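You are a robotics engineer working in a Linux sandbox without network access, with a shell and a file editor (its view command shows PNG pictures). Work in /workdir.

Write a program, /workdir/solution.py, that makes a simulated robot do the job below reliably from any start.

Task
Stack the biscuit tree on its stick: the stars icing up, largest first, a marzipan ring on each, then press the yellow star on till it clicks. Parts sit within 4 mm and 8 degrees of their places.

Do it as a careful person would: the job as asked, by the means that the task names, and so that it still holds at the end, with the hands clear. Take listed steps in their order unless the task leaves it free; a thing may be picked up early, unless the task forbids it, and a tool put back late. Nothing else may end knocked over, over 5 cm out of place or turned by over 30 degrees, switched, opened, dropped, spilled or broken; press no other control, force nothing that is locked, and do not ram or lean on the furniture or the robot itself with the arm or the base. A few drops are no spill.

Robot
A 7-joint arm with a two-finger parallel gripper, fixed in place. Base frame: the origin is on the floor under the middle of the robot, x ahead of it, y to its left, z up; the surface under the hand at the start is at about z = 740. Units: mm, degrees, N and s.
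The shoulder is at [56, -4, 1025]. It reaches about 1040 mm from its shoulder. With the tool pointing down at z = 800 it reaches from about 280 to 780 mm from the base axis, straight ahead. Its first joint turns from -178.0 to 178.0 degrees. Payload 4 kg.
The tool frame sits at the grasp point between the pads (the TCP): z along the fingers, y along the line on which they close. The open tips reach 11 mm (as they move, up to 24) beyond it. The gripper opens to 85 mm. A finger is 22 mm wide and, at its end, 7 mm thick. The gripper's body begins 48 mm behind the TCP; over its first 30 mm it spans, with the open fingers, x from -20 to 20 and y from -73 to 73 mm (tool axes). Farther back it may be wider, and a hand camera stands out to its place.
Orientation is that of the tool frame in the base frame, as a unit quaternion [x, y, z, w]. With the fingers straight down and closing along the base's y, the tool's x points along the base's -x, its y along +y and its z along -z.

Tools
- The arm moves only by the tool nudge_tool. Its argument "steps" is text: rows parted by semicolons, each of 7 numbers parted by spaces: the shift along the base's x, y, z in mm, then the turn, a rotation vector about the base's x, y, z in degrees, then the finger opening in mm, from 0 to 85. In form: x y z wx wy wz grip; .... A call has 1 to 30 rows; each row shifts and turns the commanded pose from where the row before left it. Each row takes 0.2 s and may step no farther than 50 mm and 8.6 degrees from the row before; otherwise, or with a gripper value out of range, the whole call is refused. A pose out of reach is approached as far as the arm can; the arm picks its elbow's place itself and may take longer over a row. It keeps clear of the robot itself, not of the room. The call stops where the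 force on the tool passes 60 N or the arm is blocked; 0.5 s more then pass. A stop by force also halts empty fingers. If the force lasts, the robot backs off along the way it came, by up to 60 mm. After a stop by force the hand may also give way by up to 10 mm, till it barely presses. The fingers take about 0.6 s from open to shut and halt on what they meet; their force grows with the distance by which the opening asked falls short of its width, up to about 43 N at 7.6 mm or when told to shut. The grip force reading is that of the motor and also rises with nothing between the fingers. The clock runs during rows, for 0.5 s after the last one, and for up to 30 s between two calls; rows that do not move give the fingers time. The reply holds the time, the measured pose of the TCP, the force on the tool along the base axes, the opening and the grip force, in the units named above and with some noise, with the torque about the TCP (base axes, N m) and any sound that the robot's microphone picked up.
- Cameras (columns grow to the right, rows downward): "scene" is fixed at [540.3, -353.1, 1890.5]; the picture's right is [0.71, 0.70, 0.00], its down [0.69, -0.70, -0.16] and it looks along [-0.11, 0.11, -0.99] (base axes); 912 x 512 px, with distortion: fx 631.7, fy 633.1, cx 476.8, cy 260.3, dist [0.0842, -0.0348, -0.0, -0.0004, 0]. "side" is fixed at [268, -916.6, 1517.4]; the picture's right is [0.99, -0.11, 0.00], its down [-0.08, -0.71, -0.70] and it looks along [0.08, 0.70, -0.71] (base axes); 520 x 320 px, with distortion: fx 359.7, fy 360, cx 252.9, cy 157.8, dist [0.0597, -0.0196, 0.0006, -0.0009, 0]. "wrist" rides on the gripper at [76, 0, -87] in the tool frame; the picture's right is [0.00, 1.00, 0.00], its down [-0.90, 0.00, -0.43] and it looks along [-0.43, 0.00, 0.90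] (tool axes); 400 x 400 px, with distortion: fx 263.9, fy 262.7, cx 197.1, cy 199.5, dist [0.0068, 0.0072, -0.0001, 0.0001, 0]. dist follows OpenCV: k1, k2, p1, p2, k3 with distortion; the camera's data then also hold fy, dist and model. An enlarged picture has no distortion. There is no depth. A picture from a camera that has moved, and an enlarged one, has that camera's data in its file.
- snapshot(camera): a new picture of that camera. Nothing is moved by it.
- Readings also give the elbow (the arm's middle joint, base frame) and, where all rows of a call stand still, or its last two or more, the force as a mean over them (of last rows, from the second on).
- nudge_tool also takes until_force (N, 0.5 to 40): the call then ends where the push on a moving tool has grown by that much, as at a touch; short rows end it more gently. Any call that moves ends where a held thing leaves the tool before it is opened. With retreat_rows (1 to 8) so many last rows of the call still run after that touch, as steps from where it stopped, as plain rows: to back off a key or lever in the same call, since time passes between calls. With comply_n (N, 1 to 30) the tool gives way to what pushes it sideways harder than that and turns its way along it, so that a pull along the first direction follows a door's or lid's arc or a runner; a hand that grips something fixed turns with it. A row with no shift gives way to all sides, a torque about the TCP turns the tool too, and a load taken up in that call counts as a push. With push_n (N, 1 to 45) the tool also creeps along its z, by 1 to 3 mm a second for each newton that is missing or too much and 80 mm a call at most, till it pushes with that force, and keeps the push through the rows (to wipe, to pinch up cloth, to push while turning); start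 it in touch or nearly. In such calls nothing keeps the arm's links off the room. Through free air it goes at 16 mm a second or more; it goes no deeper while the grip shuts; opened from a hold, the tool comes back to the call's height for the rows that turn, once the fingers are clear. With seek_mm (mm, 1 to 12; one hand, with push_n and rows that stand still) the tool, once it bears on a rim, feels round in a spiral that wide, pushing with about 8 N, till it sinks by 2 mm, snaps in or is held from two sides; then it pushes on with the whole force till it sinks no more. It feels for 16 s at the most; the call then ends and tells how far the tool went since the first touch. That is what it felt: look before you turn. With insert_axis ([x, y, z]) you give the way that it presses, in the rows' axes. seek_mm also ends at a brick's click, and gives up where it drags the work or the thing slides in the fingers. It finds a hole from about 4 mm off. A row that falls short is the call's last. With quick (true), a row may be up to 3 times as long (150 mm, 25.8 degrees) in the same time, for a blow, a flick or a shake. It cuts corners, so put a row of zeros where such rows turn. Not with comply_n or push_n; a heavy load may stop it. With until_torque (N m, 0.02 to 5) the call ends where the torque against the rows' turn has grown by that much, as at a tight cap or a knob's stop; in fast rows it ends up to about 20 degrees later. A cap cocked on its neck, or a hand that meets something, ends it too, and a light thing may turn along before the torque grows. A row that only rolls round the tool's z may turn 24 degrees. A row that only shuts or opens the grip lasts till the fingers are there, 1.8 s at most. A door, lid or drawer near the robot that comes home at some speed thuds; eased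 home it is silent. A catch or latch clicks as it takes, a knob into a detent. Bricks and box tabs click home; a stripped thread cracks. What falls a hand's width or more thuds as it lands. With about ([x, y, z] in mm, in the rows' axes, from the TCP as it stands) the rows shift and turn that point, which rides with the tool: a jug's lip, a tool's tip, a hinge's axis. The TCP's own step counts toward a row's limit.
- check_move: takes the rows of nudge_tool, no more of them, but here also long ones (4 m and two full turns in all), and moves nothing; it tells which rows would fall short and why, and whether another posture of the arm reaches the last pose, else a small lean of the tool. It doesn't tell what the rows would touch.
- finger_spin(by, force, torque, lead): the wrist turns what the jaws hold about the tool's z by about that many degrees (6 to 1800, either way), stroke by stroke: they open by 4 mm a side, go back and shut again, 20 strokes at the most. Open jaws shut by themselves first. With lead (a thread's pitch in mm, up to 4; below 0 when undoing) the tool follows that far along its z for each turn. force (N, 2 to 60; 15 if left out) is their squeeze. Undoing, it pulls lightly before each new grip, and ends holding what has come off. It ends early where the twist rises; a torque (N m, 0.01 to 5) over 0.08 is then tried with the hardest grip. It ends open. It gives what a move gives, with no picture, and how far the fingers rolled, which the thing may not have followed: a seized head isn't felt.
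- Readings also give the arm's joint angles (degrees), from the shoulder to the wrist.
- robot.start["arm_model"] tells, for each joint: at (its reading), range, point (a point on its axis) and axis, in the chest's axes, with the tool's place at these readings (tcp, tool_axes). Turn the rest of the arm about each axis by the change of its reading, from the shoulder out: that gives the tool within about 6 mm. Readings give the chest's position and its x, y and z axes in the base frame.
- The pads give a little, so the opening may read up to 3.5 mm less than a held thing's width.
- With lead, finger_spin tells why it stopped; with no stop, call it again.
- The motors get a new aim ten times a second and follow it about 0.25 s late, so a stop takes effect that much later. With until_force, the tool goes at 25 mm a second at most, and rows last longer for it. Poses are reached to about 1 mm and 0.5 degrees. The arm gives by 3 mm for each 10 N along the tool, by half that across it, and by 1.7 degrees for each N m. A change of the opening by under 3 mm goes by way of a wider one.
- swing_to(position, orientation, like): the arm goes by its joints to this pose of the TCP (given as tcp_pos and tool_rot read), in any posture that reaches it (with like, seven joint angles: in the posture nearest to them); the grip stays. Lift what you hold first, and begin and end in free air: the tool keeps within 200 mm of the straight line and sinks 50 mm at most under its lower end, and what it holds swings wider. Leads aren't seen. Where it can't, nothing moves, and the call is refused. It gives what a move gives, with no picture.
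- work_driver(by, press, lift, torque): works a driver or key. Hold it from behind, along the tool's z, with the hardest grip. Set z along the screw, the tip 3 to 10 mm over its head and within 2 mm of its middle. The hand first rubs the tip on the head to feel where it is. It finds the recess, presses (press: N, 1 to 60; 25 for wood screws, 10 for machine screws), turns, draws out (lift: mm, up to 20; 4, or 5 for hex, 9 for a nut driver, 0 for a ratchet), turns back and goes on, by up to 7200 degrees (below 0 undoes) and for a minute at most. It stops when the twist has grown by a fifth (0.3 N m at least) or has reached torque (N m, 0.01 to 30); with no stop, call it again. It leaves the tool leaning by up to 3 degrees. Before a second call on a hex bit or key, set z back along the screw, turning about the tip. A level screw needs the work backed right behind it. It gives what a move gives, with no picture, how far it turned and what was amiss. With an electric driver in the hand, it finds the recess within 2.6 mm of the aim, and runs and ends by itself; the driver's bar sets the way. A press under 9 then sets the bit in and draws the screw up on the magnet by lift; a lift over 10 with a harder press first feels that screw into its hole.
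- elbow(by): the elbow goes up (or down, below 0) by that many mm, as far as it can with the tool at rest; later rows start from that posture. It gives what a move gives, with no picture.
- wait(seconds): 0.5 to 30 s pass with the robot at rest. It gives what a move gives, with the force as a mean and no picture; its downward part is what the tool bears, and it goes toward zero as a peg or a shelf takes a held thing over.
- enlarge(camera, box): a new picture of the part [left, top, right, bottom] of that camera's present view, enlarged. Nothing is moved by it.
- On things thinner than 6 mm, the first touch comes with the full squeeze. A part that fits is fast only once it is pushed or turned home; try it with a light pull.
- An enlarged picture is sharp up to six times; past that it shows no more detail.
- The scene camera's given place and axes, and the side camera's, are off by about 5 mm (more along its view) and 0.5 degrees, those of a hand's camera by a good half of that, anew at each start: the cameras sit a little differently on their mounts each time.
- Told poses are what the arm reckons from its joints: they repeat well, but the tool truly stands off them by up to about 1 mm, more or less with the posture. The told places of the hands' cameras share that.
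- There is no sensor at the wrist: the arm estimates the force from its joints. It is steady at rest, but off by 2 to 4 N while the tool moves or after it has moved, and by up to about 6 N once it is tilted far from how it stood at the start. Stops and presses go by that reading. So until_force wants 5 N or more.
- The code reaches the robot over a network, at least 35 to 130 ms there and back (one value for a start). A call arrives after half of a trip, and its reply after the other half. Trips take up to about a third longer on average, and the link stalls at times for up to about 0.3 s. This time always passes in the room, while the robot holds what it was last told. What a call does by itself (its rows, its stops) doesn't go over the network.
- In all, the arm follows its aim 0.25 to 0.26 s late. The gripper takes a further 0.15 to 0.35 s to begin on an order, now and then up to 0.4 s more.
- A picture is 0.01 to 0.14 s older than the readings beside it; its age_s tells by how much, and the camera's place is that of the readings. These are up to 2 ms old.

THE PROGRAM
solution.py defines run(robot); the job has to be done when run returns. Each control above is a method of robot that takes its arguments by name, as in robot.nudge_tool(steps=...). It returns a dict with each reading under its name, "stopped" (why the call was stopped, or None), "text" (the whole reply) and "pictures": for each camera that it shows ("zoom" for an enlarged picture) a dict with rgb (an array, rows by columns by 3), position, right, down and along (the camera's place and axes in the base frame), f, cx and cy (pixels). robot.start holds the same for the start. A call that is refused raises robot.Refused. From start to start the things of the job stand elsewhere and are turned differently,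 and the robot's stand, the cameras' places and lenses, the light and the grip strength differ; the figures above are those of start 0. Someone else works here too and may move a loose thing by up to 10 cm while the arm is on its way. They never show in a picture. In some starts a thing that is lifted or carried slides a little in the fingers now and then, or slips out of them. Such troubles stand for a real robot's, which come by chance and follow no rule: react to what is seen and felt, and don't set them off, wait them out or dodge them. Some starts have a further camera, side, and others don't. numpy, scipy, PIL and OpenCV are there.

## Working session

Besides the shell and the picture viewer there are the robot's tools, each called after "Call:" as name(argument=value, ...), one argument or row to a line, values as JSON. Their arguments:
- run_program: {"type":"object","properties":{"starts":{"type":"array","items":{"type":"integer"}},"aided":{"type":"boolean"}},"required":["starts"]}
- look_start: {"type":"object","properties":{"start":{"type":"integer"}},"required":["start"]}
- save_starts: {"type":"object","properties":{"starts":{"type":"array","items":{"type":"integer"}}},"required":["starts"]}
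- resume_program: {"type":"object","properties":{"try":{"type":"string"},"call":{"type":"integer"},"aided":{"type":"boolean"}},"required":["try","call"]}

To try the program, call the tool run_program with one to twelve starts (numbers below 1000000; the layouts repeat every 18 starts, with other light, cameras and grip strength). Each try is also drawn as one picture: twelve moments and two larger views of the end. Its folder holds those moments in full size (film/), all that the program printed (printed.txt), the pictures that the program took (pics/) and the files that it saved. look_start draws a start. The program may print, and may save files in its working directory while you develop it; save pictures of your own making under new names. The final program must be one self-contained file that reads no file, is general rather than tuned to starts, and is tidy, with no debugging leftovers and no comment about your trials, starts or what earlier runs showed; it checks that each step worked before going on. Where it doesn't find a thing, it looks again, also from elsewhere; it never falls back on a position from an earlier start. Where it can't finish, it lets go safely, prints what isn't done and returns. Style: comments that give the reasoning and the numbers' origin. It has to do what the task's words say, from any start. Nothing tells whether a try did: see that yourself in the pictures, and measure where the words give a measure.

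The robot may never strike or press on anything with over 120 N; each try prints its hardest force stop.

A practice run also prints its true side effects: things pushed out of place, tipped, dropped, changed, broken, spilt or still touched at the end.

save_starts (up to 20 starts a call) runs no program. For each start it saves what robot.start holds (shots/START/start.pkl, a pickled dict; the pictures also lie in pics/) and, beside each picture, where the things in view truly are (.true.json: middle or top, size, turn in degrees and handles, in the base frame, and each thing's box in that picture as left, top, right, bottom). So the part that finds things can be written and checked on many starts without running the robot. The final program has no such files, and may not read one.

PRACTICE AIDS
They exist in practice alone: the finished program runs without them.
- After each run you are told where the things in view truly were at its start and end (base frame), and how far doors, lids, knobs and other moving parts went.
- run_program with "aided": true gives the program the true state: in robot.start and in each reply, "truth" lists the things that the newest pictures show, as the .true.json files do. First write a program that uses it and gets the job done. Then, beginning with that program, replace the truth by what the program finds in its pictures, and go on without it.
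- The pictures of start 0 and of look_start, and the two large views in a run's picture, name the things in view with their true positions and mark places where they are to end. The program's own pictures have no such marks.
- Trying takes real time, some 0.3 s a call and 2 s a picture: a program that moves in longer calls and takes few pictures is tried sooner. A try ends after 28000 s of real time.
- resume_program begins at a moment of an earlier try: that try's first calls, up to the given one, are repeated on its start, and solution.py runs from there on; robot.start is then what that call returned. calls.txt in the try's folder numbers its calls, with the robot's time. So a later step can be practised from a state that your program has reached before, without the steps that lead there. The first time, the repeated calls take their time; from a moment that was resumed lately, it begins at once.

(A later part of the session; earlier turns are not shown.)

View /workdir/v/m0.jpg

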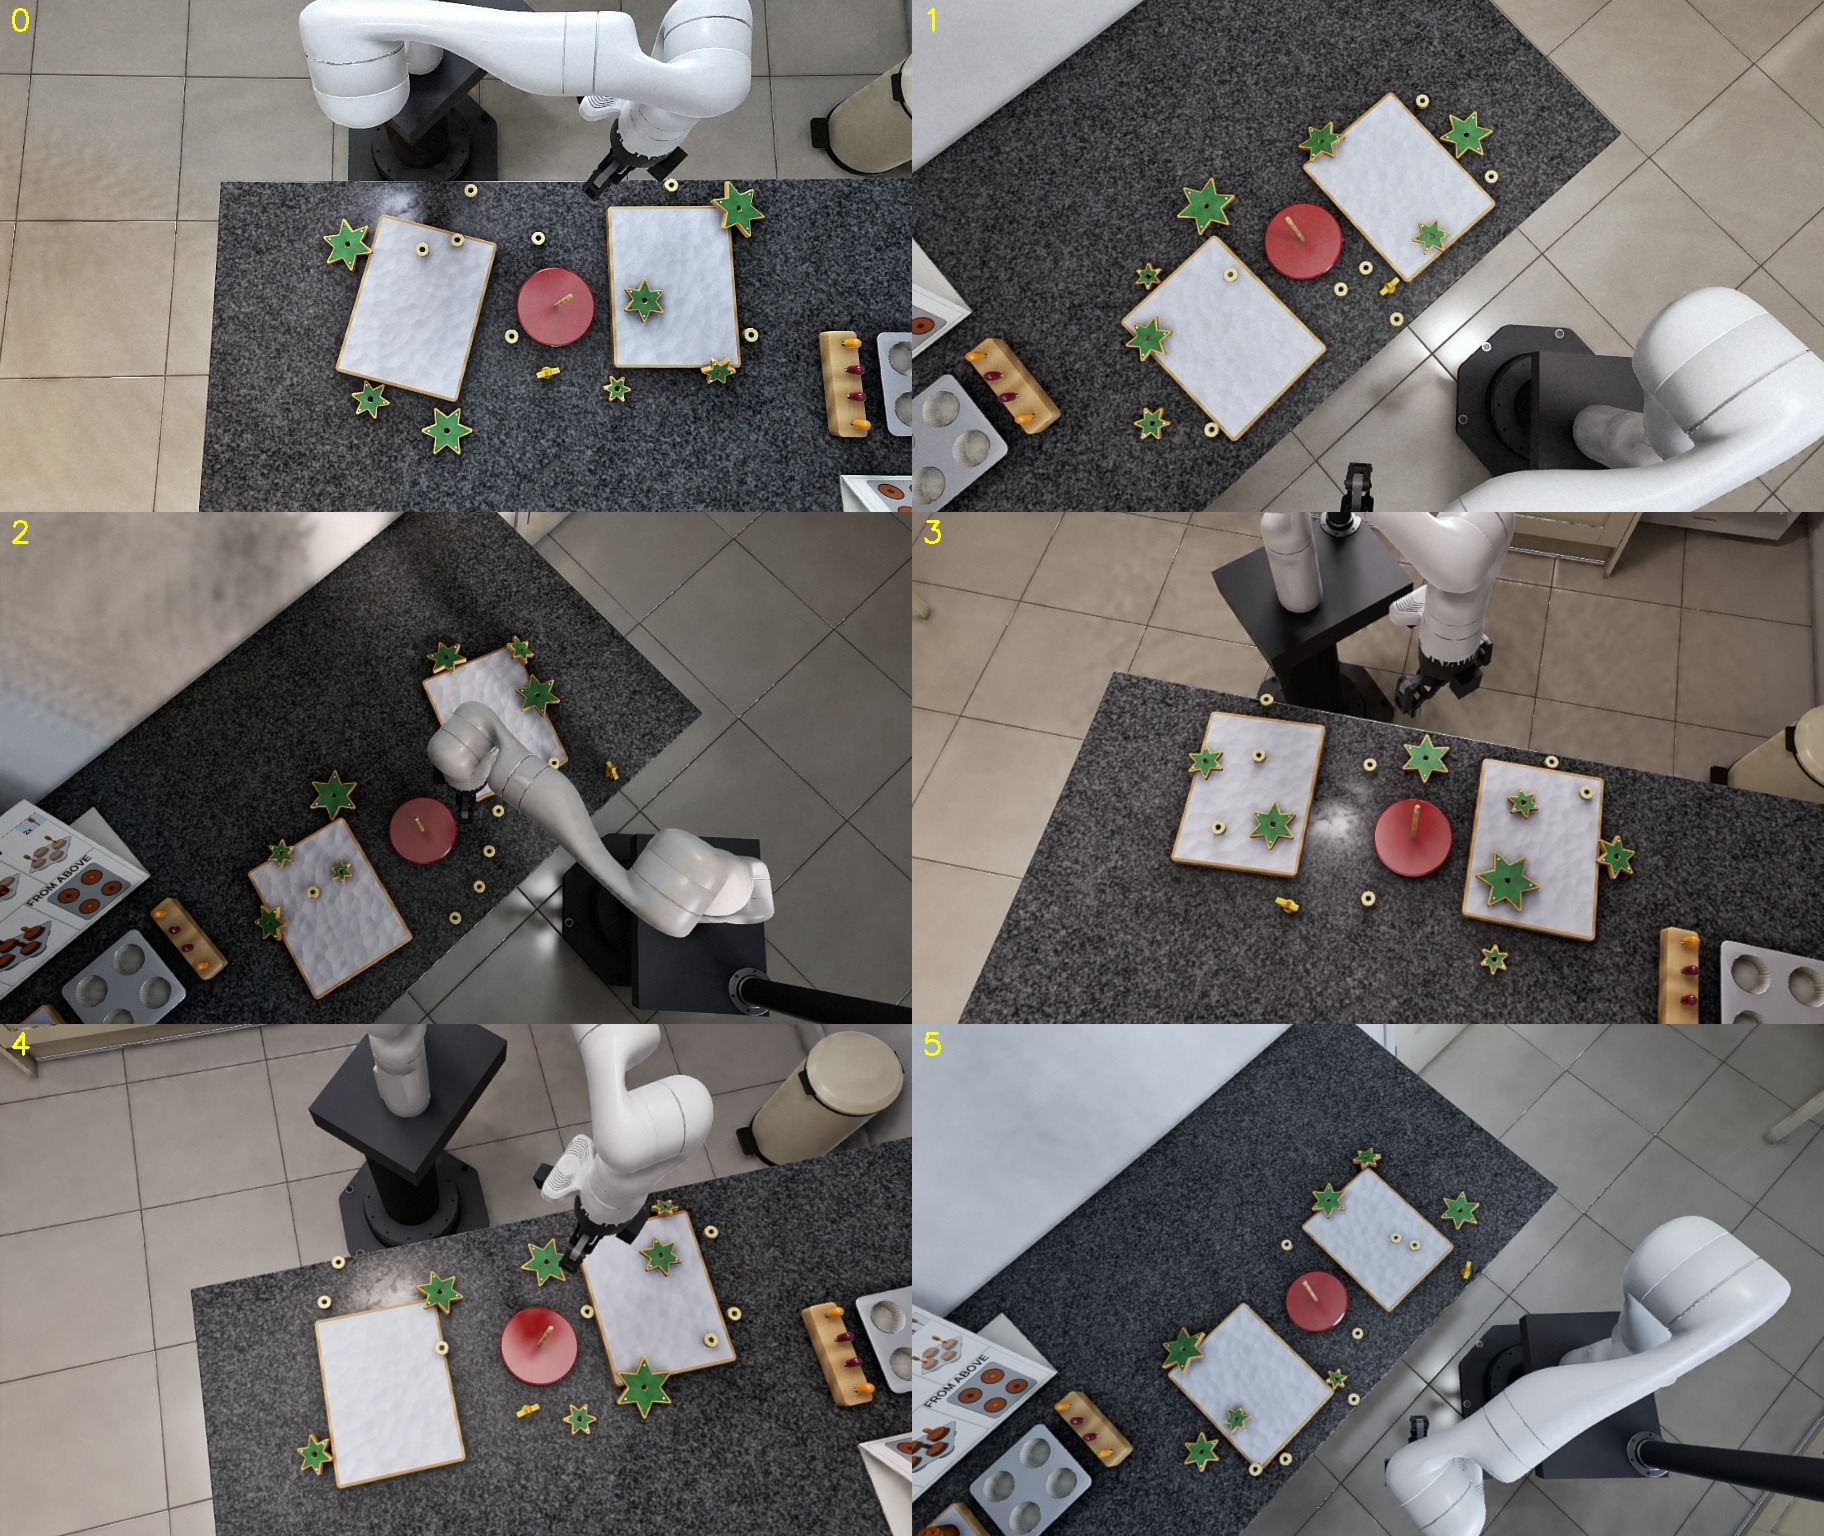

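View /workdir/v/m1.jpg

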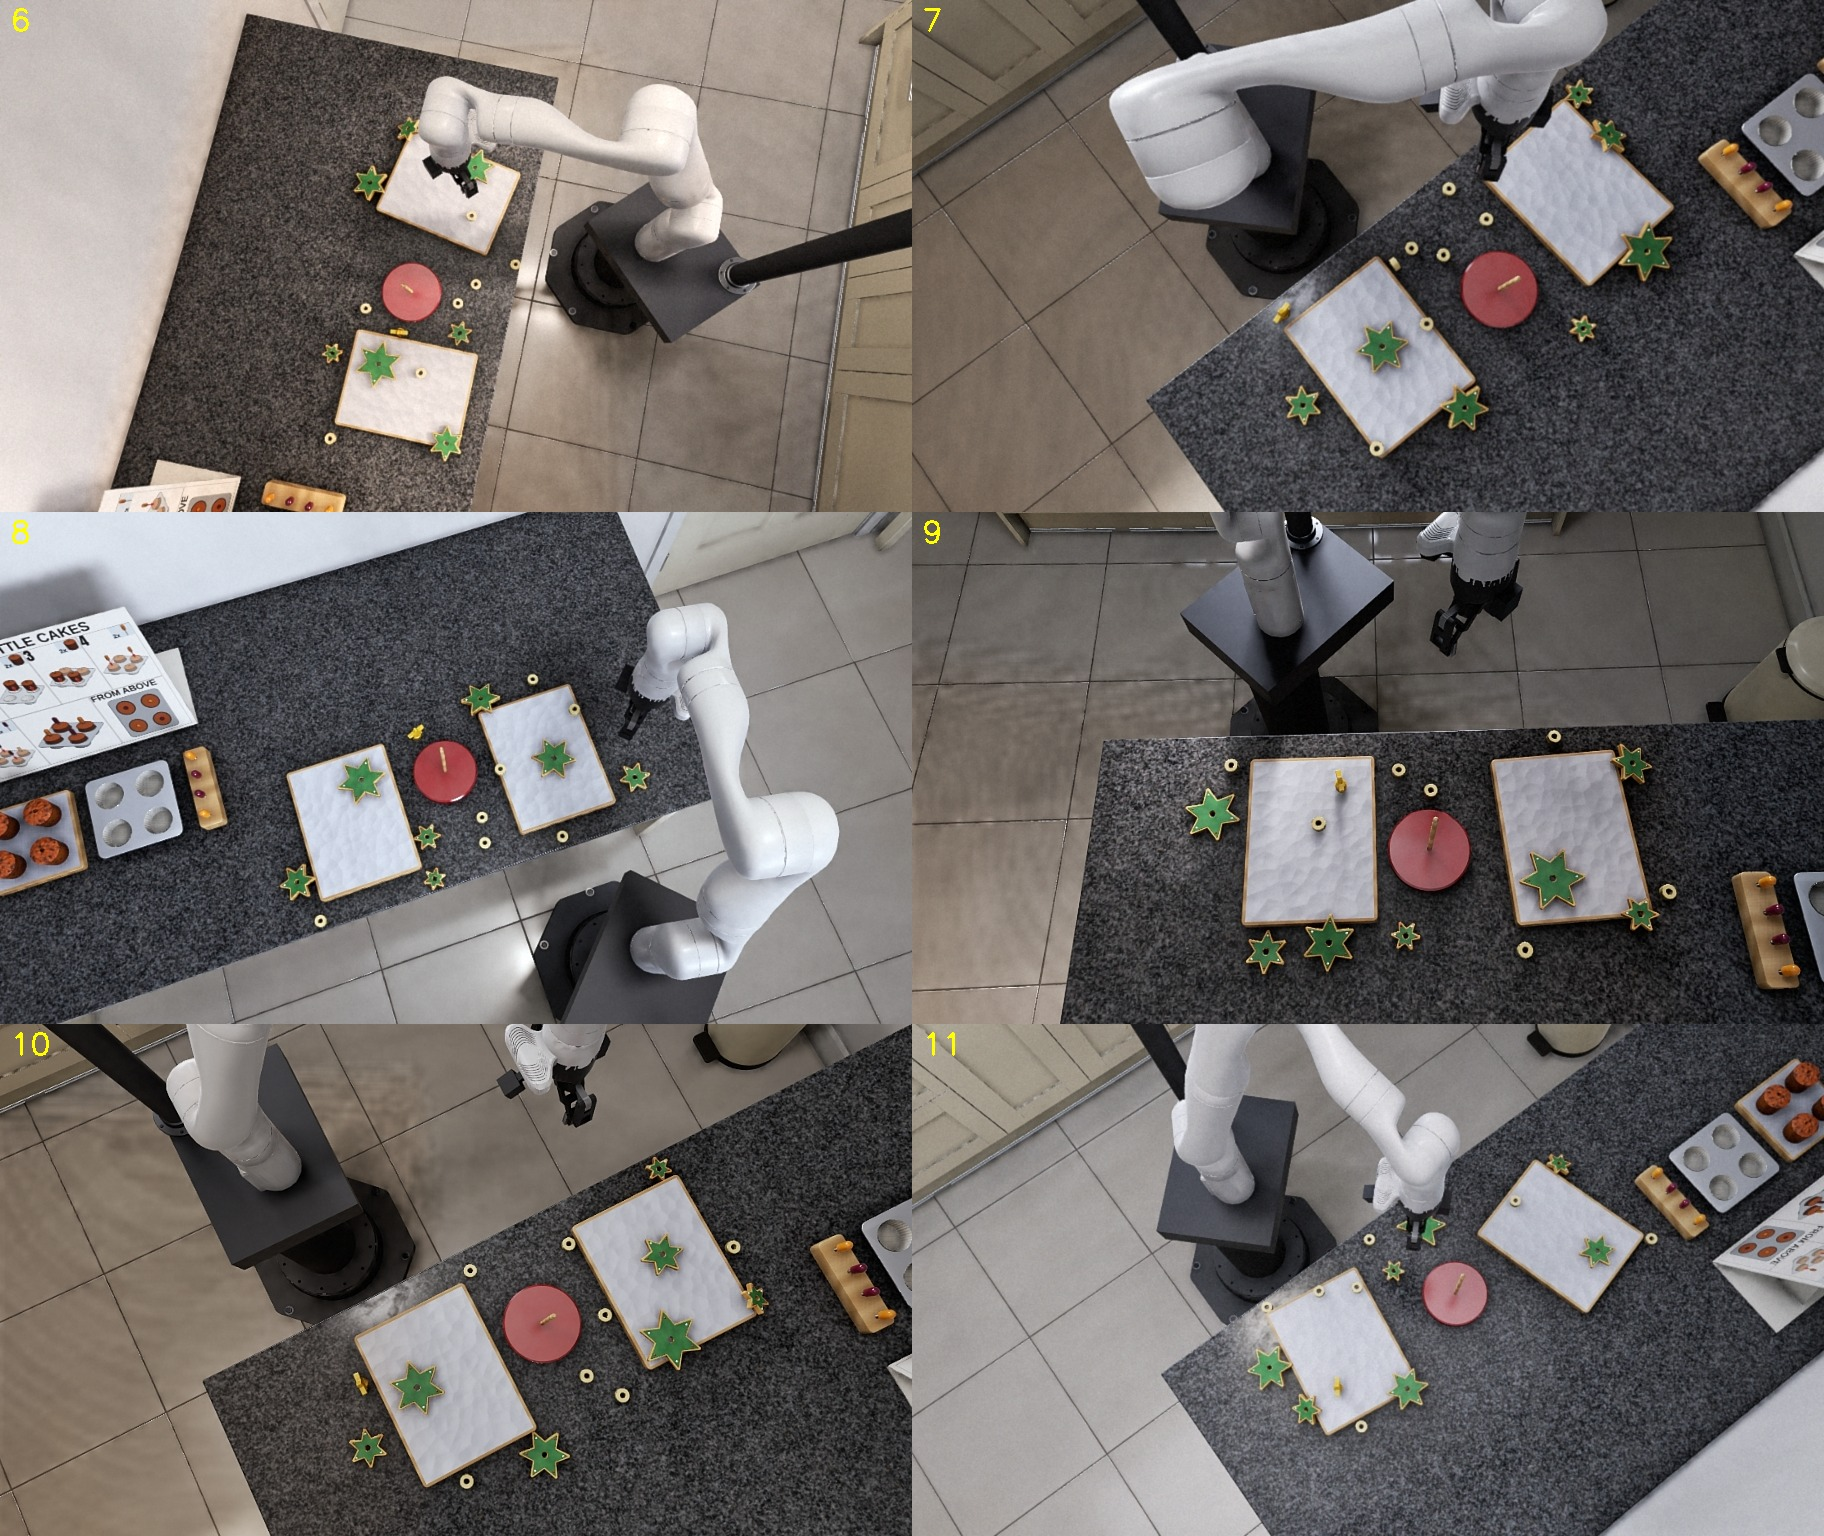

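View /workdir/v/m2.jpg

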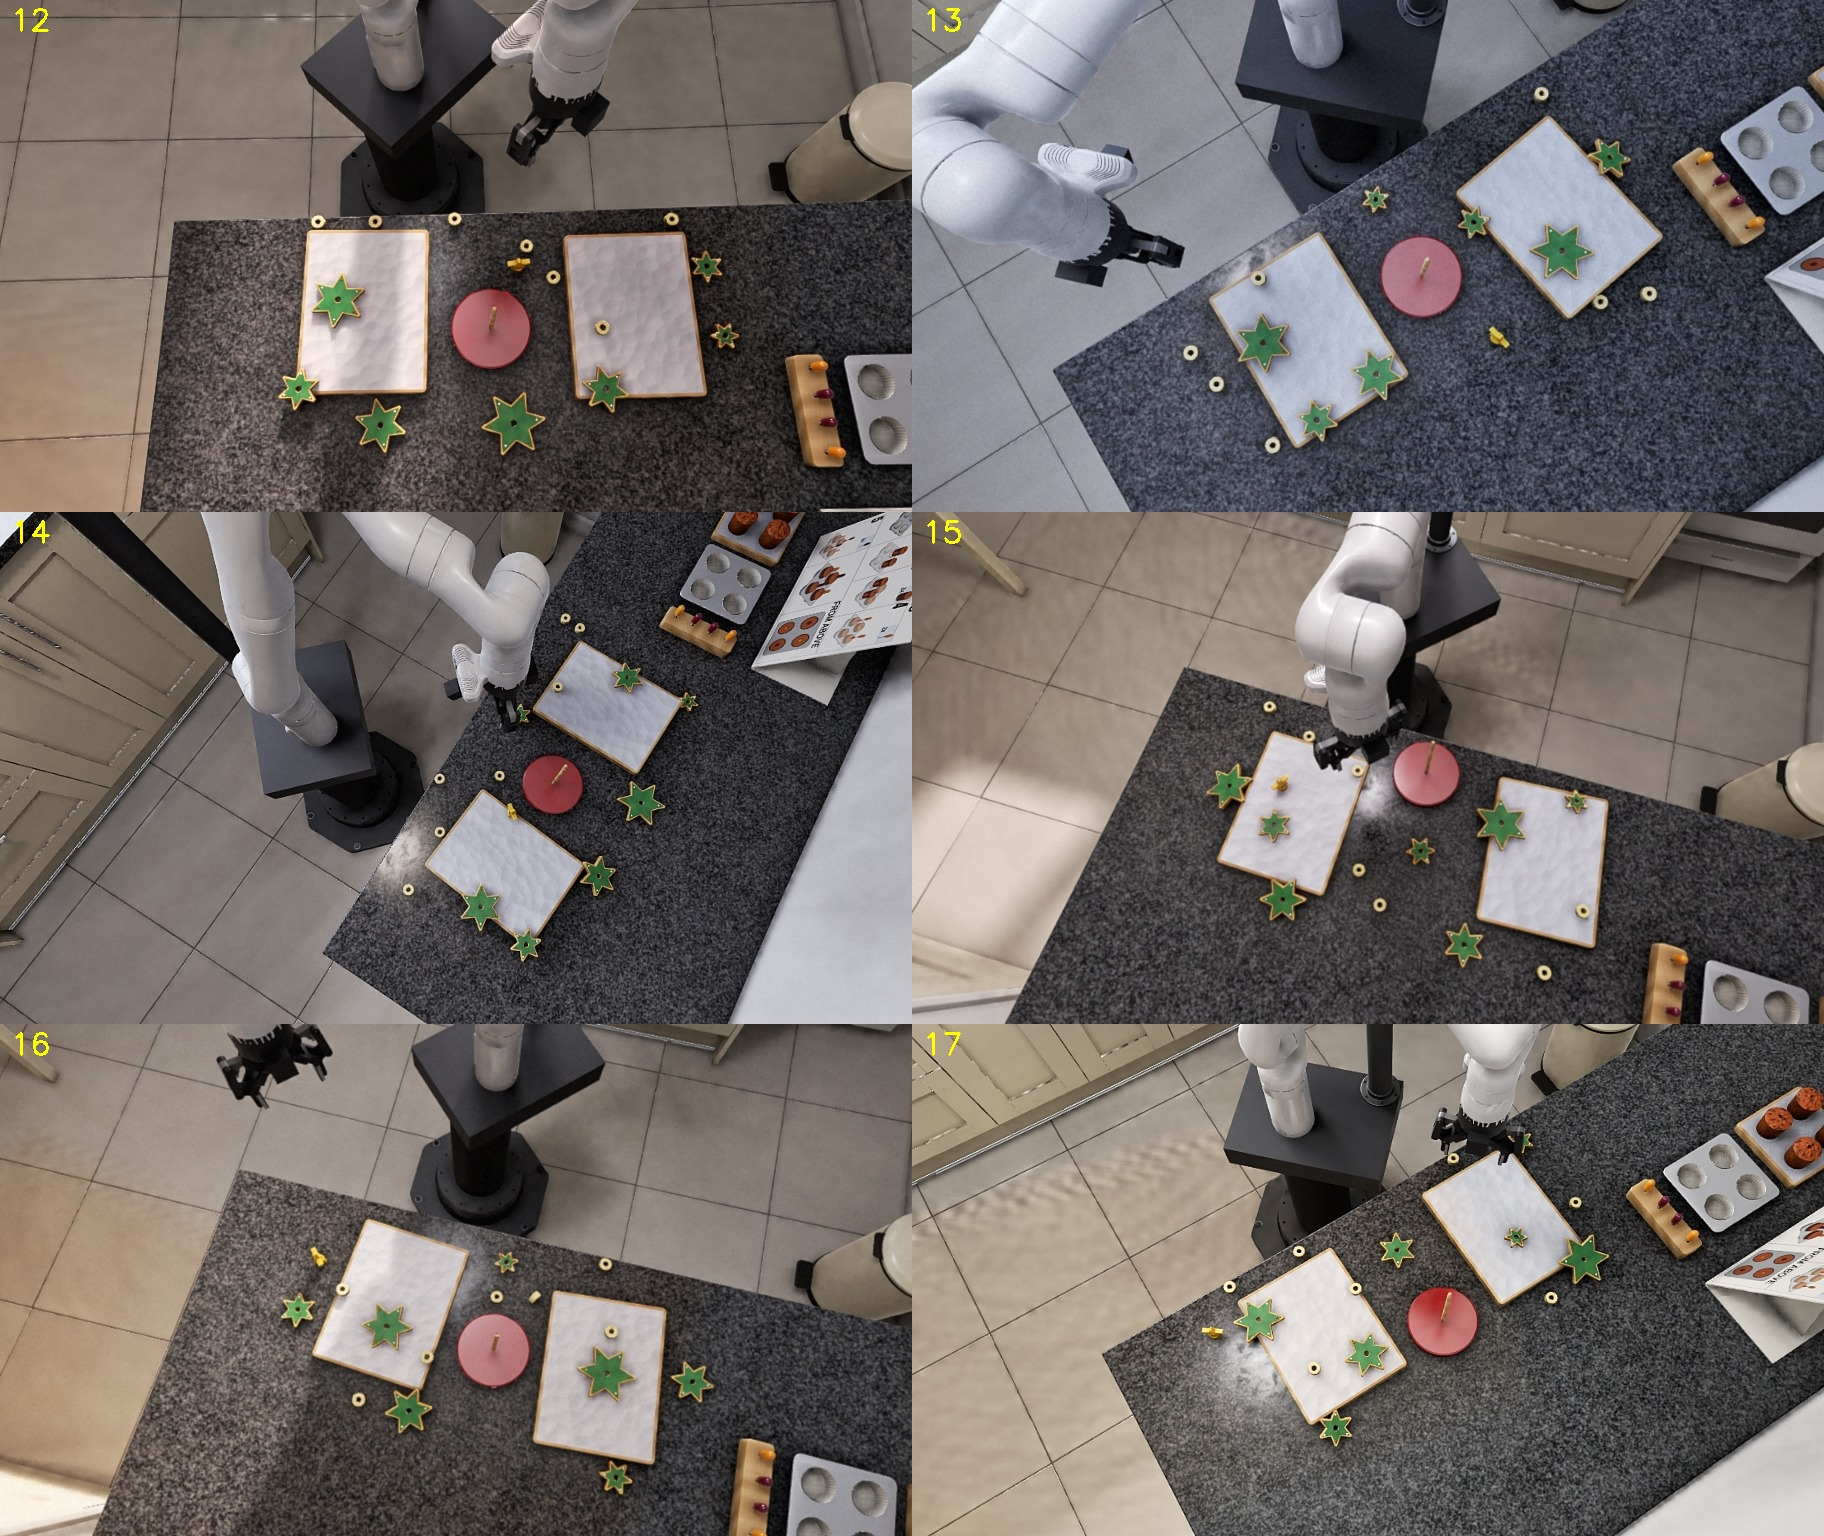

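```bash
cd /workdir; cat > lib0.py <<'EOF'
import numpy as np, cv2, pickle, time
from scipy.spatial.transform import Rotation as Rot
class Arm:
    def __init__(s, robot):
        s.r=robot; s.last=robot.start
        s.p=np.array(s.last['tcp_pos'],float); s.R=Rot.from_quat(s.last['tool_rot']).as_matrix(); s.g=85
        s.log=[]
    def go(s,p=None,R=None,g=None,v=40,w=8,hold=0,**kw):
        p=s.p if p is None else np.array(p,float); R=s.R if R is None else R; g=s.g if g is None else g
        d=p-s.p; rv=Rot.from_matrix(R@s.R.T).as_rotvec(degrees=True)
        n=int(max(1,np.ceil(np.linalg.norm(d)/v),np.ceil(np.linalg.norm(rv)/w)))
        rows=[' '.join('%.3f'%x for x in [*(d/n),*(rv/n),g])]*n+['0 0 0 0 0 0 %.2f'%g]*hold
        for i in range(0,len(rows),30):
            s.last=s.r.nudge_tool(steps=';'.join(rows[i:i+30]),**kw)
        s.p,s.R,s.g=p,R,g
        L=s.last
        print('go',np.round(p,1),g,'->',L['time'],L['tcp_pos'],np.round(Rot.from_matrix(Rot.from_quat(L['tool_rot']).as_matrix()@R.T).as_rotvec(degrees=True),2),L['force'],L['grip_width'],L['grasp_force'],L['stopped'],list(L['pictures']))
        return L
    def snap(s,cam,name):
        r=s.r.snapshot(camera=cam); s.log.append((name,r)); 
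        cv2.imwrite(name+'.png',r['pictures'][cam]['rgb'][:,:,::-1]); return r
    def zoom(s,cam,box,name):
        r=s.r.enlarge(camera=cam,box=[int(x) for x in box]); s.log.append((name,r))
        cv2.imwrite(name+'.png',r['pictures']['zoom']['rgb'][:,:,::-1]); return r
    def zoomat(s,cam,P,mm,name):
        c=s.r.start['pictures'][cam]; u,z=proj(c,P); h=mm*c['f']/z
        H,W=c['rgb'].shape[:2]
        return s.zoom(cam,[max(0,u[0]-h),max(0,u[1]-h),min(W,u[0]+h),min(H,u[1]+h)],name)
def proj(c,P):
    M=np.array([c['right'],c['down'],c['along']]); q=M@(np.array(P)-c['position']); x=q[:2]/q[2]; r2=x@x
    k=c.get('dist',[0,0]); x=x*(1+k[0]*r2+k[1]*r2*r2)
    return np.array([c['cx']+c['f']*x[0],c['cy']+c.get('fy',c['f'])*x[1]]),q[2]
def tool(az,tilt):
    return (Rot.from_euler('z',az,degrees=True)*Rot.from_euler('y',180-tilt,degrees=True)).as_matrix()
EOF
cat lib0.py > solution.py; cat >> solution.py <<'EOF'
def run(robot):
    a=Arm(robot)
    print(robot.start.get('truth'))
    r=a.zoomat('side',[581,-171,834],120,'side_stand'); print(r['text']); print({k:(v if k!='rgb' else v.shape) for k,v in r['pictures']['zoom'].items()}); print(r.keys())
    a.zoomat('scene',[595,-459,745],70,'scene_star')
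    r=a.go([400,-400,1000],tool(0,0)); print(r['text'])
    a.zoomat('side',[400,-400,1090],160,'side_g0')
    a.go([400,-400,1000],tool(-90,0))
    a.zoomat('side',[400,-400,1090],160,'side_g1')
    # hand level, seen from above
    R=np.array([[0,1,0],[0,0,1],[1,0,0]],float).T
    print(robot.check_move(steps='600 0 0 0 0 0 85')['text'])
    r=robot.check_move(steps='100 0 0 0 0 0 85;500 0 0 0 0 0 85'); print({k:v for k,v in r.items()})
    R=Rot.from_euler('z',-30,degrees=True).as_matrix()@R
    a.go([680,-420,1150],R)
    a.zoomat('scene',np.array([680,-420,1150])-R[:,2]*100,160,'scene_g0')
    a.go(g=24)
    a.zoomat('scene',np.array([680,-420,1150])-R[:,2]*50,100,'scene_g0c')
    R2=R@Rot.from_euler('z',-90,degrees=True).as_matrix()
    a.go(R=R2,g=85,hold=3)
    a.zoomat('scene',np.array([680,-420,1150])-R[:,2]*100,160,'scene_g1')
    for g in (85,60,40,24,0):
        a.go(g=g)
        a.zoomat('scene',np.array([680,-420,1150])-R[:,2]*40,90,'scene_g1_%d'%g)
        a.snap('wrist','wrist_g%d'%g)
    a.go([560,-171,1000],tool(0,30),g=85)
    a.go([560,-171,945],tool(0,30))
    r=a.snap('wrist','w_stick'); print(r['text'])
    r=a.zoom('wrist',[130,200,270,340],'w_stick_z');print({k:(v if k!='rgb' else v.shape) for k,v in r['pictures']['zoom'].items()})
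    a.go([560,-171,1000]); a.go([600,-330,1000],tool(-30,30))
    a.go([595,-459,850],tool(-30,0)); a.zoom('wrist',[0,0,400,400],'w_star')
    a.go([600,-310,850],tool(30,30)); a.go([610,-300,810],tool(30,30)); a.zoom('wrist',[0,0,400,400],'w_sugar')
    pickle.dump(a.log,open('log.pkl','wb'))
EOF
```

```text
(no output)
```

Call:
run_program(
  starts=[0],
  aided=true,
)

```text
start 0: the program ran to its end; ended at 33 s after 40 calls; force stops 0; side effects: none; picture: runs/002_start0/film.png
truly, at the start (base frame, mm): tree stand middle [581.0, -171.0, 834.0], turned -133.0 degrees; star biscuit middle [693.0, 188.0, 759.0], turned 152.0 degrees; marzipan ring middle [579.0, 142.0, 746.0], turned -81.0 degrees; star biscuit middle [238.0, -354.0, 755.0], turned 146.0 degrees; marzipan ring middle [563.0, -264.0, 746.0], turned -74.0 degrees; star biscuit middle [595.0, -459.0, 745.0], turned 164.0 degrees; marzipan ring middle [861.0, 36.0, 746.0], turned 78.0 degrees; star biscuit middle [685.0, -55.0, 763.0], turned 11.0 degrees; marzipan ring middle [341.0, -267.0, 764.0], turned -77.0 degrees; star biscuit middle [462.0, -515.0, 745.0], turned -29.0 degrees; marzipan ring middle [474.0, -102.0, 746.0], turned -86.0 degrees; star biscuit middle [858.0, -54.0, 761.0], turned -135.0 degrees; marzipan ring middle [373.0, -211.0, 764.0], turned -168.0 degrees; star biscuit middle [757.0, -199.0, 745.0], turned -79.0 degrees; marzipan ring middle [323.0, -125.0, 746.0], turned -148.0 degrees; sugar star middle [650.0, -266.0, 763.0], turned 59.0 degrees
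truly, at the end (base frame, mm): tree stand middle [581.0, -171.0, 834.0], turned -133.0 degrees; star biscuit middle [693.0, 188.0, 759.0], turned 152.0 degrees; marzipan ring middle [579.0, 142.0, 746.0], turned -81.0 degrees; star biscuit middle [238.0, -354.0, 755.0], turned 146.0 degrees; marzipan ring middle [563.0, -264.0, 746.0], turned -74.0 degrees; star biscuit middle [595.0, -459.0, 745.0], turned 164.0 degrees; marzipan ring middle [861.0, 36.0, 746.0], turned 78.0 degrees; star biscuit middle [685.0, -55.0, 763.0], turned 11.0 degrees; marzipan ring middle [341.0, -267.0, 764.0], turned -77.0 degrees; star biscuit middle [462.0, -515.0, 745.0], turned -29.0 degrees; marzipan ring middle [474.0, -102.0, 746.0], turned -86.0 degrees; star biscuit middle [858.0, -54.0, 761.0], turned -135.0 degrees; marzipan ring middle [373.0, -211.0, 764.0], turned -168.0 degrees; star biscuit middle [757.0, -199.0, 745.0], turned -79.0 degrees; marzipan ring middle [323.0, -125.0, 746.0], turned -148.0 degrees; sugar star middle [650.0, -266.0, 763.0], turned 59.0 degrees
g', 'centre': [373.0, -211.0, 764.0], 'size': [24.0, 23.0, 12.0], 'yaw': -168.0, 'tilt': 0, 'foot_top_z': [758.0, 770.0]}, {'name': 'star biscuit', 'centre': [757.0, -199.0, 745.0], 'size': [48.0, 43.0, 10.0], 'yaw': -79.0, 'tilt': 0, 'foot_top_z': [740.0, 750.0]}, {'name': 'marzipan ring', 'centre': [323.0, -125.0, 746.0], 'size': [24.0, 23.0, 12.0], 'yaw': -148.0, 'tilt': 0, 'foot_top_z': [740.0, 752.0]}, {'name': 'sugar star', 'centre': [650.0, -266.0, 763.0], 'size': [41.0, 20.0, 47.0], 'yaw': 59.0, 'tilt': 0, 'foot_top_z': [740.0, 787.0]}], 'pictures': {}}
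go [ 680. -420. 1150.] 85 -> 9.8 [687.4, -390.0, 1153.8] [ 0.44 -0.12  0.09] [1.5, 2.7, 0.7] 85.2 0.1 None []
go [ 680. -420. 1150.] 24 -> 11.5 [687.4, -389.8, 1153.4] [ 0.45 -0.3  -0.31] [-1.3, 0.6, 1.3] 24.4 0.1 None []
go [ 680. -420. 1150.] 85 -> 15.2 [687.4, -390.0, 1153.3] [-0.01 -0.33 -0.23] [1.6, 2.1, 3.0] 84.8 0.0 None []
go [ 680. -420. 1150.] 85 -> 16.1 [687.4, -390.0, 1153.3] [-0.01 -0.33 -0.08] [1.6, 2.0, 2.9] 84.8 0.0 None []
go [ 680. -420. 1150.] 60 -> 17.4 [687.4, -390.0, 1153.3] [-0.01 -0.33 -0.08] [1.9, 1.8, 2.7] 60.0 0.1 None []
go [ 680. -420. 1150.] 40 -> 18.7 [687.4, -390.0, 1153.3] [ 0.07 -0.35 -0.16] [1.6, 1.4, 2.7] 40.0 0.0 None []
go [ 680. -420. 1150.] 24 -> 20.1 [687.4, -390.0, 1153.3] [-0.01 -0.33 -0.08] [1.6, 1.1, 3.0] 24.0 0.1 None []
go [ 680. -420. 1150.] 0 -> 21.4 [687.4, -390.0, 1153.3] [-0.01 -0.33 -0.08] [1.6, 1.0, 2.8] 0.0 34.3 None []
go [ 560. -171. 1000.] 85 -> 24.0 [566.5, -141.2, 1004.0] [-0.21 -0.38 -0.53] [1.8, 1.3, 0.7] 84.8 0.1 None []
go [ 560. -171.  945.] 85 -> 25.0 [567.6, -141.0, 948.4] [-0.05 -0.27 -0.25] [-3.3, 1.6, 0.5] 84.8 0.1 None []
taken
{'position': array([ 458.4, -140.3,  984.1]), 'right': array([ 4.1e-03,  1.0e+00, -6.0e-04]), 'down': array([ 0.5627, -0.0017,  0.8267]), 'along': array([ 0.8267, -0.0037, -0.5627]), 'f': 752.3, 'cx': 191.7, 'cy': -1.5, 'age_s': 0.113, 'rgb': (400, 400, 3)}
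go [ 560. -171. 1000.] 85 -> 26.1 [567.3, -140.2, 1003.8] [-0.05 -0.27 -0.25] [-0.9, 2.7, 2.7] 84.8 0.1 None []
go [ 600. -330. 1000.] 85 -> 27.6 [608.2, -299.5, 1002.9] [ 0.13 -0.04 -0.08] [-0.5, 1.7, -0.2] 84.8 0.0 None []
go [ 595. -459.  850.] 85 -> 29.3 [603.1, -428.3, 853.1] [-0.11  0.03 -0.13] [0.5, -0.2, -0.1] 84.8 0.0 None []
go [ 600. -310.  850.] 85 -> 31.9 [608.1, -278.9, 853.7] [ 0.04 -0.33 -0.26] [-2.6, 1.7, 0.5] 84.8 0.1 None []
go [ 610. -300.  810.] 85 -> 32.9 [618.1, -269.0, 813.5] [ 0.14 -0.31 -0.24] [-1.3, 1.5, 0.3] 84.8 0.1 None []
```

```bash
cd /workdir/runs/002_start0; ls . pics film; cut -c1-700 printed.txt | head -50; head -12 calls.txt | cut -c1-400
python3 -c "
import cv2,numpy as np
def L(n):
    im=cv2.imread(n+'.png'); print(n,im.shape); return cv2.resize(im,(512,512))
n=['side_stand','scene_star','side_g0','side_g1','scene_g0','scene_g0c','scene_g1','scene_g1_85','scene_g1_60','scene_g1_40','scene_g1_24','scene_g1_0']
a=[L(x) for x in n]
cv2.imwrite('/workdir/v/a.jpg',np.vstack([np.hstack(a[i:i+4]) for i in (0,4,8)]))
n=['wrist_g85','wrist_g60','wrist_g24','wrist_g0','w_stick','w_stick_z','w_star','w_sugar']
a=[L(x) for x in n]
cv2.imwrite('/workdir/v/b.jpg',np.vstack([np.hstack(a[i:i+4]) for i in (0,4)]))
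"
```

```text
.:
calls.txt
film
film.png
log.pkl
pics
printed.txt
scene_g0.png
scene_g0c.png
scene_g1.png
scene_g1_0.png
scene_g1_24.png
scene_g1_40.png
scene_g1_60.png
scene_g1_85.png
scene_star.png
side_g0.png
side_g1.png
side_stand.png
solution.py
w_star.png
w_stick.png
w_stick_z.png
w_sugar.png
wrist_g0.png
wrist_g24.png
wrist_g40.png
wrist_g60.png
wrist_g85.png

film:
00_0s.png
01_6s.png
02_6s.png
03_12s.png
04_12s.png
05_17s.png
06_17s.png
07_24s.png
08_24s.png
09_29s.png
10_29s.png
11_33s.png

pics:
000_scene.json
000_scene.png
000_side.json
000_side.png
000_wrist.json
000_wrist.png
001_zoom.json
001_zoom.png
002_zoom.json
002_zoom.png
004_zoom.json
004_zoom.png
007_zoom.json
007_zoom.png
011_zoom.json
011_zoom.png
014_zoom.json
014_zoom.png
016_zoom.json
016_zoom.png
018_zoom.json
018_zoom.png
019_wrist.json
019_wrist.png
022_zoom.json
022_zoom.png
023_wrist.json
023_wrist.png
025_zoom.json
025_zoom.png
026_wrist.json
026_wrist.png
028_zoom.json
028_zoom.png
029_wrist.json
029_wrist.png
031_zoom.json
031_zoom.png
032_wrist.json
032_wrist.png
036_wrist.json
036_wrist.png
037_zoom.json
037_zoom.png
042_zoom.json
042_zoom.png
045_zoom.json
045_zoom.png
[{'name': 'tree stand', 'centre': [581.0, -171.0, 834.0], 'size': [140.0, 140.0, 187.0], 'yaw': -133.0, 'tilt': 0, 'foot_top_z': [740.0, 927.0]}, {'name': 'star biscuit', 'centre': [693.0, 188.0, 759.0], 'size': [108.0, 95.0, 10.0], 'yaw': 152.0, 'tilt': 18, 'foot_top_z': [740.0, 779.0]}, {'name': 'marzipan ring', 'centre': [579.0, 142.0, 746.0], 'size': [24.0, 23.0, 12.0], 'yaw': -81.0, 'tilt': 0, 'foot_top_z': [740.0, 752.0]}, {'name': 'star biscuit', 'centre': [238.0, -354.0, 755.0], 'size': [98.0, 87.0, 10.0], 'yaw': 146.0, 'tilt': 12, 'foot_top_z': [738.0, 772.0]}, {'name': 'marzipan ring', 'centre': [563.0, -264.0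, 746.0], 'size': [24.0, 23.0, 12.0], 'yaw': -74.0, 'tilt': 180, 'foot_to
3.88 times; it has an f, cx and cy of its own
{'position': array([ 268. , -916.6, 1517.4]), 'right': array([ 0.9937, -0.1119,  0.    ]), 'down': array([-0.0795, -0.7065, -0.7032]), 'along': array([ 0.0787,  0.6988, -0.711 ]), 'f': 1395.9, 'cx': -45.5, 'cy': 258.2, 'age_s': 0.119, 'rgb': (321, 520, 3)}
dict_keys(['stopped', 'text', '3.88 times; it has an f, cx and cy of its own', 'truth', 'pictures'])
go [ 400. -400. 1000.] 85 -> 3.0 [407.8, -369.6, 1003.3] [ 0.11 -0.11 -0.23] [-0.6, 1.4, 0.1] 85.2 0.1 None []
time: 3.0
tcp_pos: [407.8, -369.6, 1003.3]
tool_rot: [0.002, 1.0, 0.001, 0.001]
force: [-0.6, 1.4, 0.1]
moment: [-0.19, -0.11, 0.14]
grip_width: 85.2
grasp_force: 0.1
joint angles: [-77.4, 71.8, -114.5, 74.4, 77.2, 117.5, 175.6]
elbow: [133.1, -391.7, 1162.0]
out of reach, approached as far as the arm can: row 10 (row 10: joint 6, 7 at its end (1 is at the shoulder); short by 31.0 mm and 0.0 degrees)
joints allow a turn about the tool's z of: [360.0, 0.0]
chest position: [-0.0, -0.2, 1024.7]
chest axes: [[1.0, 0.0, 0.0], [0.0, 1.0, 0.0], [0.0, 0.0, 1.0]]
go [ 400. -400. 1000.] 85 -> 6.1 [407.6, -369.6, 1003.7] [-0.16  0.49 -0.32] [-0.2, 2.4, 0.0] 85.2 0.1 None []
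would fall short: row 1 (row 1: joint 4 at its end (1 is at the shoulder); short by 380.0 mm and 0.0 degrees; no clear posture reaches the last pose from here)
{'stopped': None, 'text': 'would fall short: row 2 (row 2: joint 4 at its end (1 is at the shoulder); short by 380.0 mm and 0.0 degrees; no clear posture reaches the last pose from here)', 'would fall short': 'row 2 (row 2: joint 4 at its end (1 is at the shoulder); short by 380.0 mm and 0.0 degrees; no clear posture reaches the last pose from here)', 'truth': [{'name': 'tree stand', 'centre': [581.0, -171.0, 834.0], 'size': [140.0, 140.0, 187.0], 'yaw': -133.0, 'tilt': 0, 'foot_top_z': [740.0, 927.0]}, {'name': 'star biscuit', 'centre': [693.0, 188.0, 759.0], 'size': [108.0, 95.0, 10.0], 'yaw': 152.0, 'tilt': 18, 'foot_top_z': [740.0, 779.0]}, {'name': 'marzipan ring', 'centre': [579.0, 142
go [ 680. -420. 1150.] 85 -> 9.8 [687.4, -390.0, 1153.8] [ 0.44 -0.12  0.09] [1.5, 2.7, 0.7] 85.2 0.1 None []
go [ 680. -420. 1150.] 24 -> 11.5 [687.4, -389.8, 1153.4] [ 0.45 -0.3  -0.31] [-1.3, 0.6, 1.3] 24.4 0.1 None []
go [ 680. -420. 1150.] 85 -> 15.2 [687.4, -390.0, 1153.3] [-0.01 -0.33 -0.23] [1.6, 2.1, 3.0] 84.8 0.0 None []
go [ 680. -420. 1150.] 85 -> 16.1 [687.4, -390.0, 1153.3] [-0.01 -0.33 -0.08] [1.6, 2.0, 2.9] 84.8 0.0 None []
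go [ 680. -420. 1150.] 60 -> 17.4 [687.4, -390.0, 1153.3] [-0.01 -0.33 -0.08] [1.9, 1.8, 2.7] 60.0 0.1 None []
go [ 680. -420. 1150.] 40 -> 18.7 [687.4, -390.0, 1153.3] [ 0.07 -0.35 -0.16] [1.6, 1.4, 2.7] 40.0 0.0 None []
go [ 680. -420. 1150.] 24 -> 20.1 [687.4, -390.0, 1153.3] [-0.01 -0.33 -0.08] [1.6, 1.1, 3.0] 24.0 0.1 None []
go [ 680. -420. 1150.] 0 -> 21.4 [687.4, -390.0, 1153.3] [-0.01 -0.33 -0.08] [1.6, 1.0, 2.8] 0.0 34.3 None []
go [ 560. -171. 1000.] 85 -> 24.0 [566.5, -141.2, 1004.0] [-0.21 -0.38 -0.53] [1.8, 1.3, 0.7] 84.8 0.1 None []
go [ 560. -171.  945.] 85 -> 25.0 [567.6, -141.0, 948.4] [-0.05 -0.27 -0.25] [-3.3, 1.6, 0.5] 84.8 0.1 None []
taken
{'position': array([ 458.4, -140.3,  984.1]), 'right': array([ 4.1e-03,  1.0e+00, -6.0e-04]), 'down': array([ 0.5627, -0.0017,  0.8267]), 'along': array([ 0.8267, -0.0037, -0.5627]), 'f': 752.3, 'cx': 191.7, 'cy': -1.5, 'age_s': 0.113, 'rgb': (400, 400, 3)}
go [ 560. -171. 1000.] 85 -> 26.1 [567.3, -140.2, 1003.8] [-0.05 -0.27 -0.25] [-0.9, 2.7, 2.7] 84.8 0.1 None []
go [ 600. -330. 1000.] 85 -> 27.6 [608.2, -299.5, 1002.9] [ 0.13 -0.04 -0.08] [-0.5, 1.7, -0.2] 84.8 0.0 None []
go [ 595. -459.  850.] 85 -> 29.3 [603.1, -428.3, 853.1] [-0.11  0.03 -0.13] [0.5, -0.2, -0.1] 84.8 0.0 None []
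go [ 600. -310.  850.] 85 -> 31.9 [608.1, -278.9, 853.7] [ 0.04 -0.33 -0.26] [-2.6, 1.7, 0.5] 84.8 0.1 None []
go [ 610. -300.  810.] 85 -> 32.9 [618.1, -269.0, 813.5] [ 0.14 -0.31 -0.24] [-1.3, 1.5, 0.3] 84.8 0.1 None []
1 0.1 s enlarge
2 0.2 s enlarge
3 3.0 s nudge_tool
4 3.1 s enlarge
5 6.1 s nudge_tool
6 6.1 s enlarge
7 6.2 s check_move
8 6.3 s check_move
9 9.8 s nudge_tool
10 9.9 s enlarge
11 11.5 s nudge_tool
12 11.6 s enlarge
side_stand (321, 520, 3)
scene_star (514, 912, 3)
side_g0 (321, 520, 3)
side_g1 (321, 520, 3)
scene_g0 (514, 912, 3)
scene_g0c (514, 912, 3)
scene_g1 (514, 912, 3)
scene_g1_85 (514, 912, 3)
scene_g1_60 (514, 912, 3)
scene_g1_40 (514, 912, 3)
scene_g1_24 (514, 912, 3)
scene_g1_0 (514, 912, 3)
wrist_g85 (400, 400, 3)
wrist_g60 (400, 400, 3)
wrist_g24 (400, 400, 3)
wrist_g0 (400, 400, 3)
w_stick (400, 400, 3)
w_stick_z (400, 400, 3)
w_star (400, 400, 3)
w_sugar (400, 400, 3)
```

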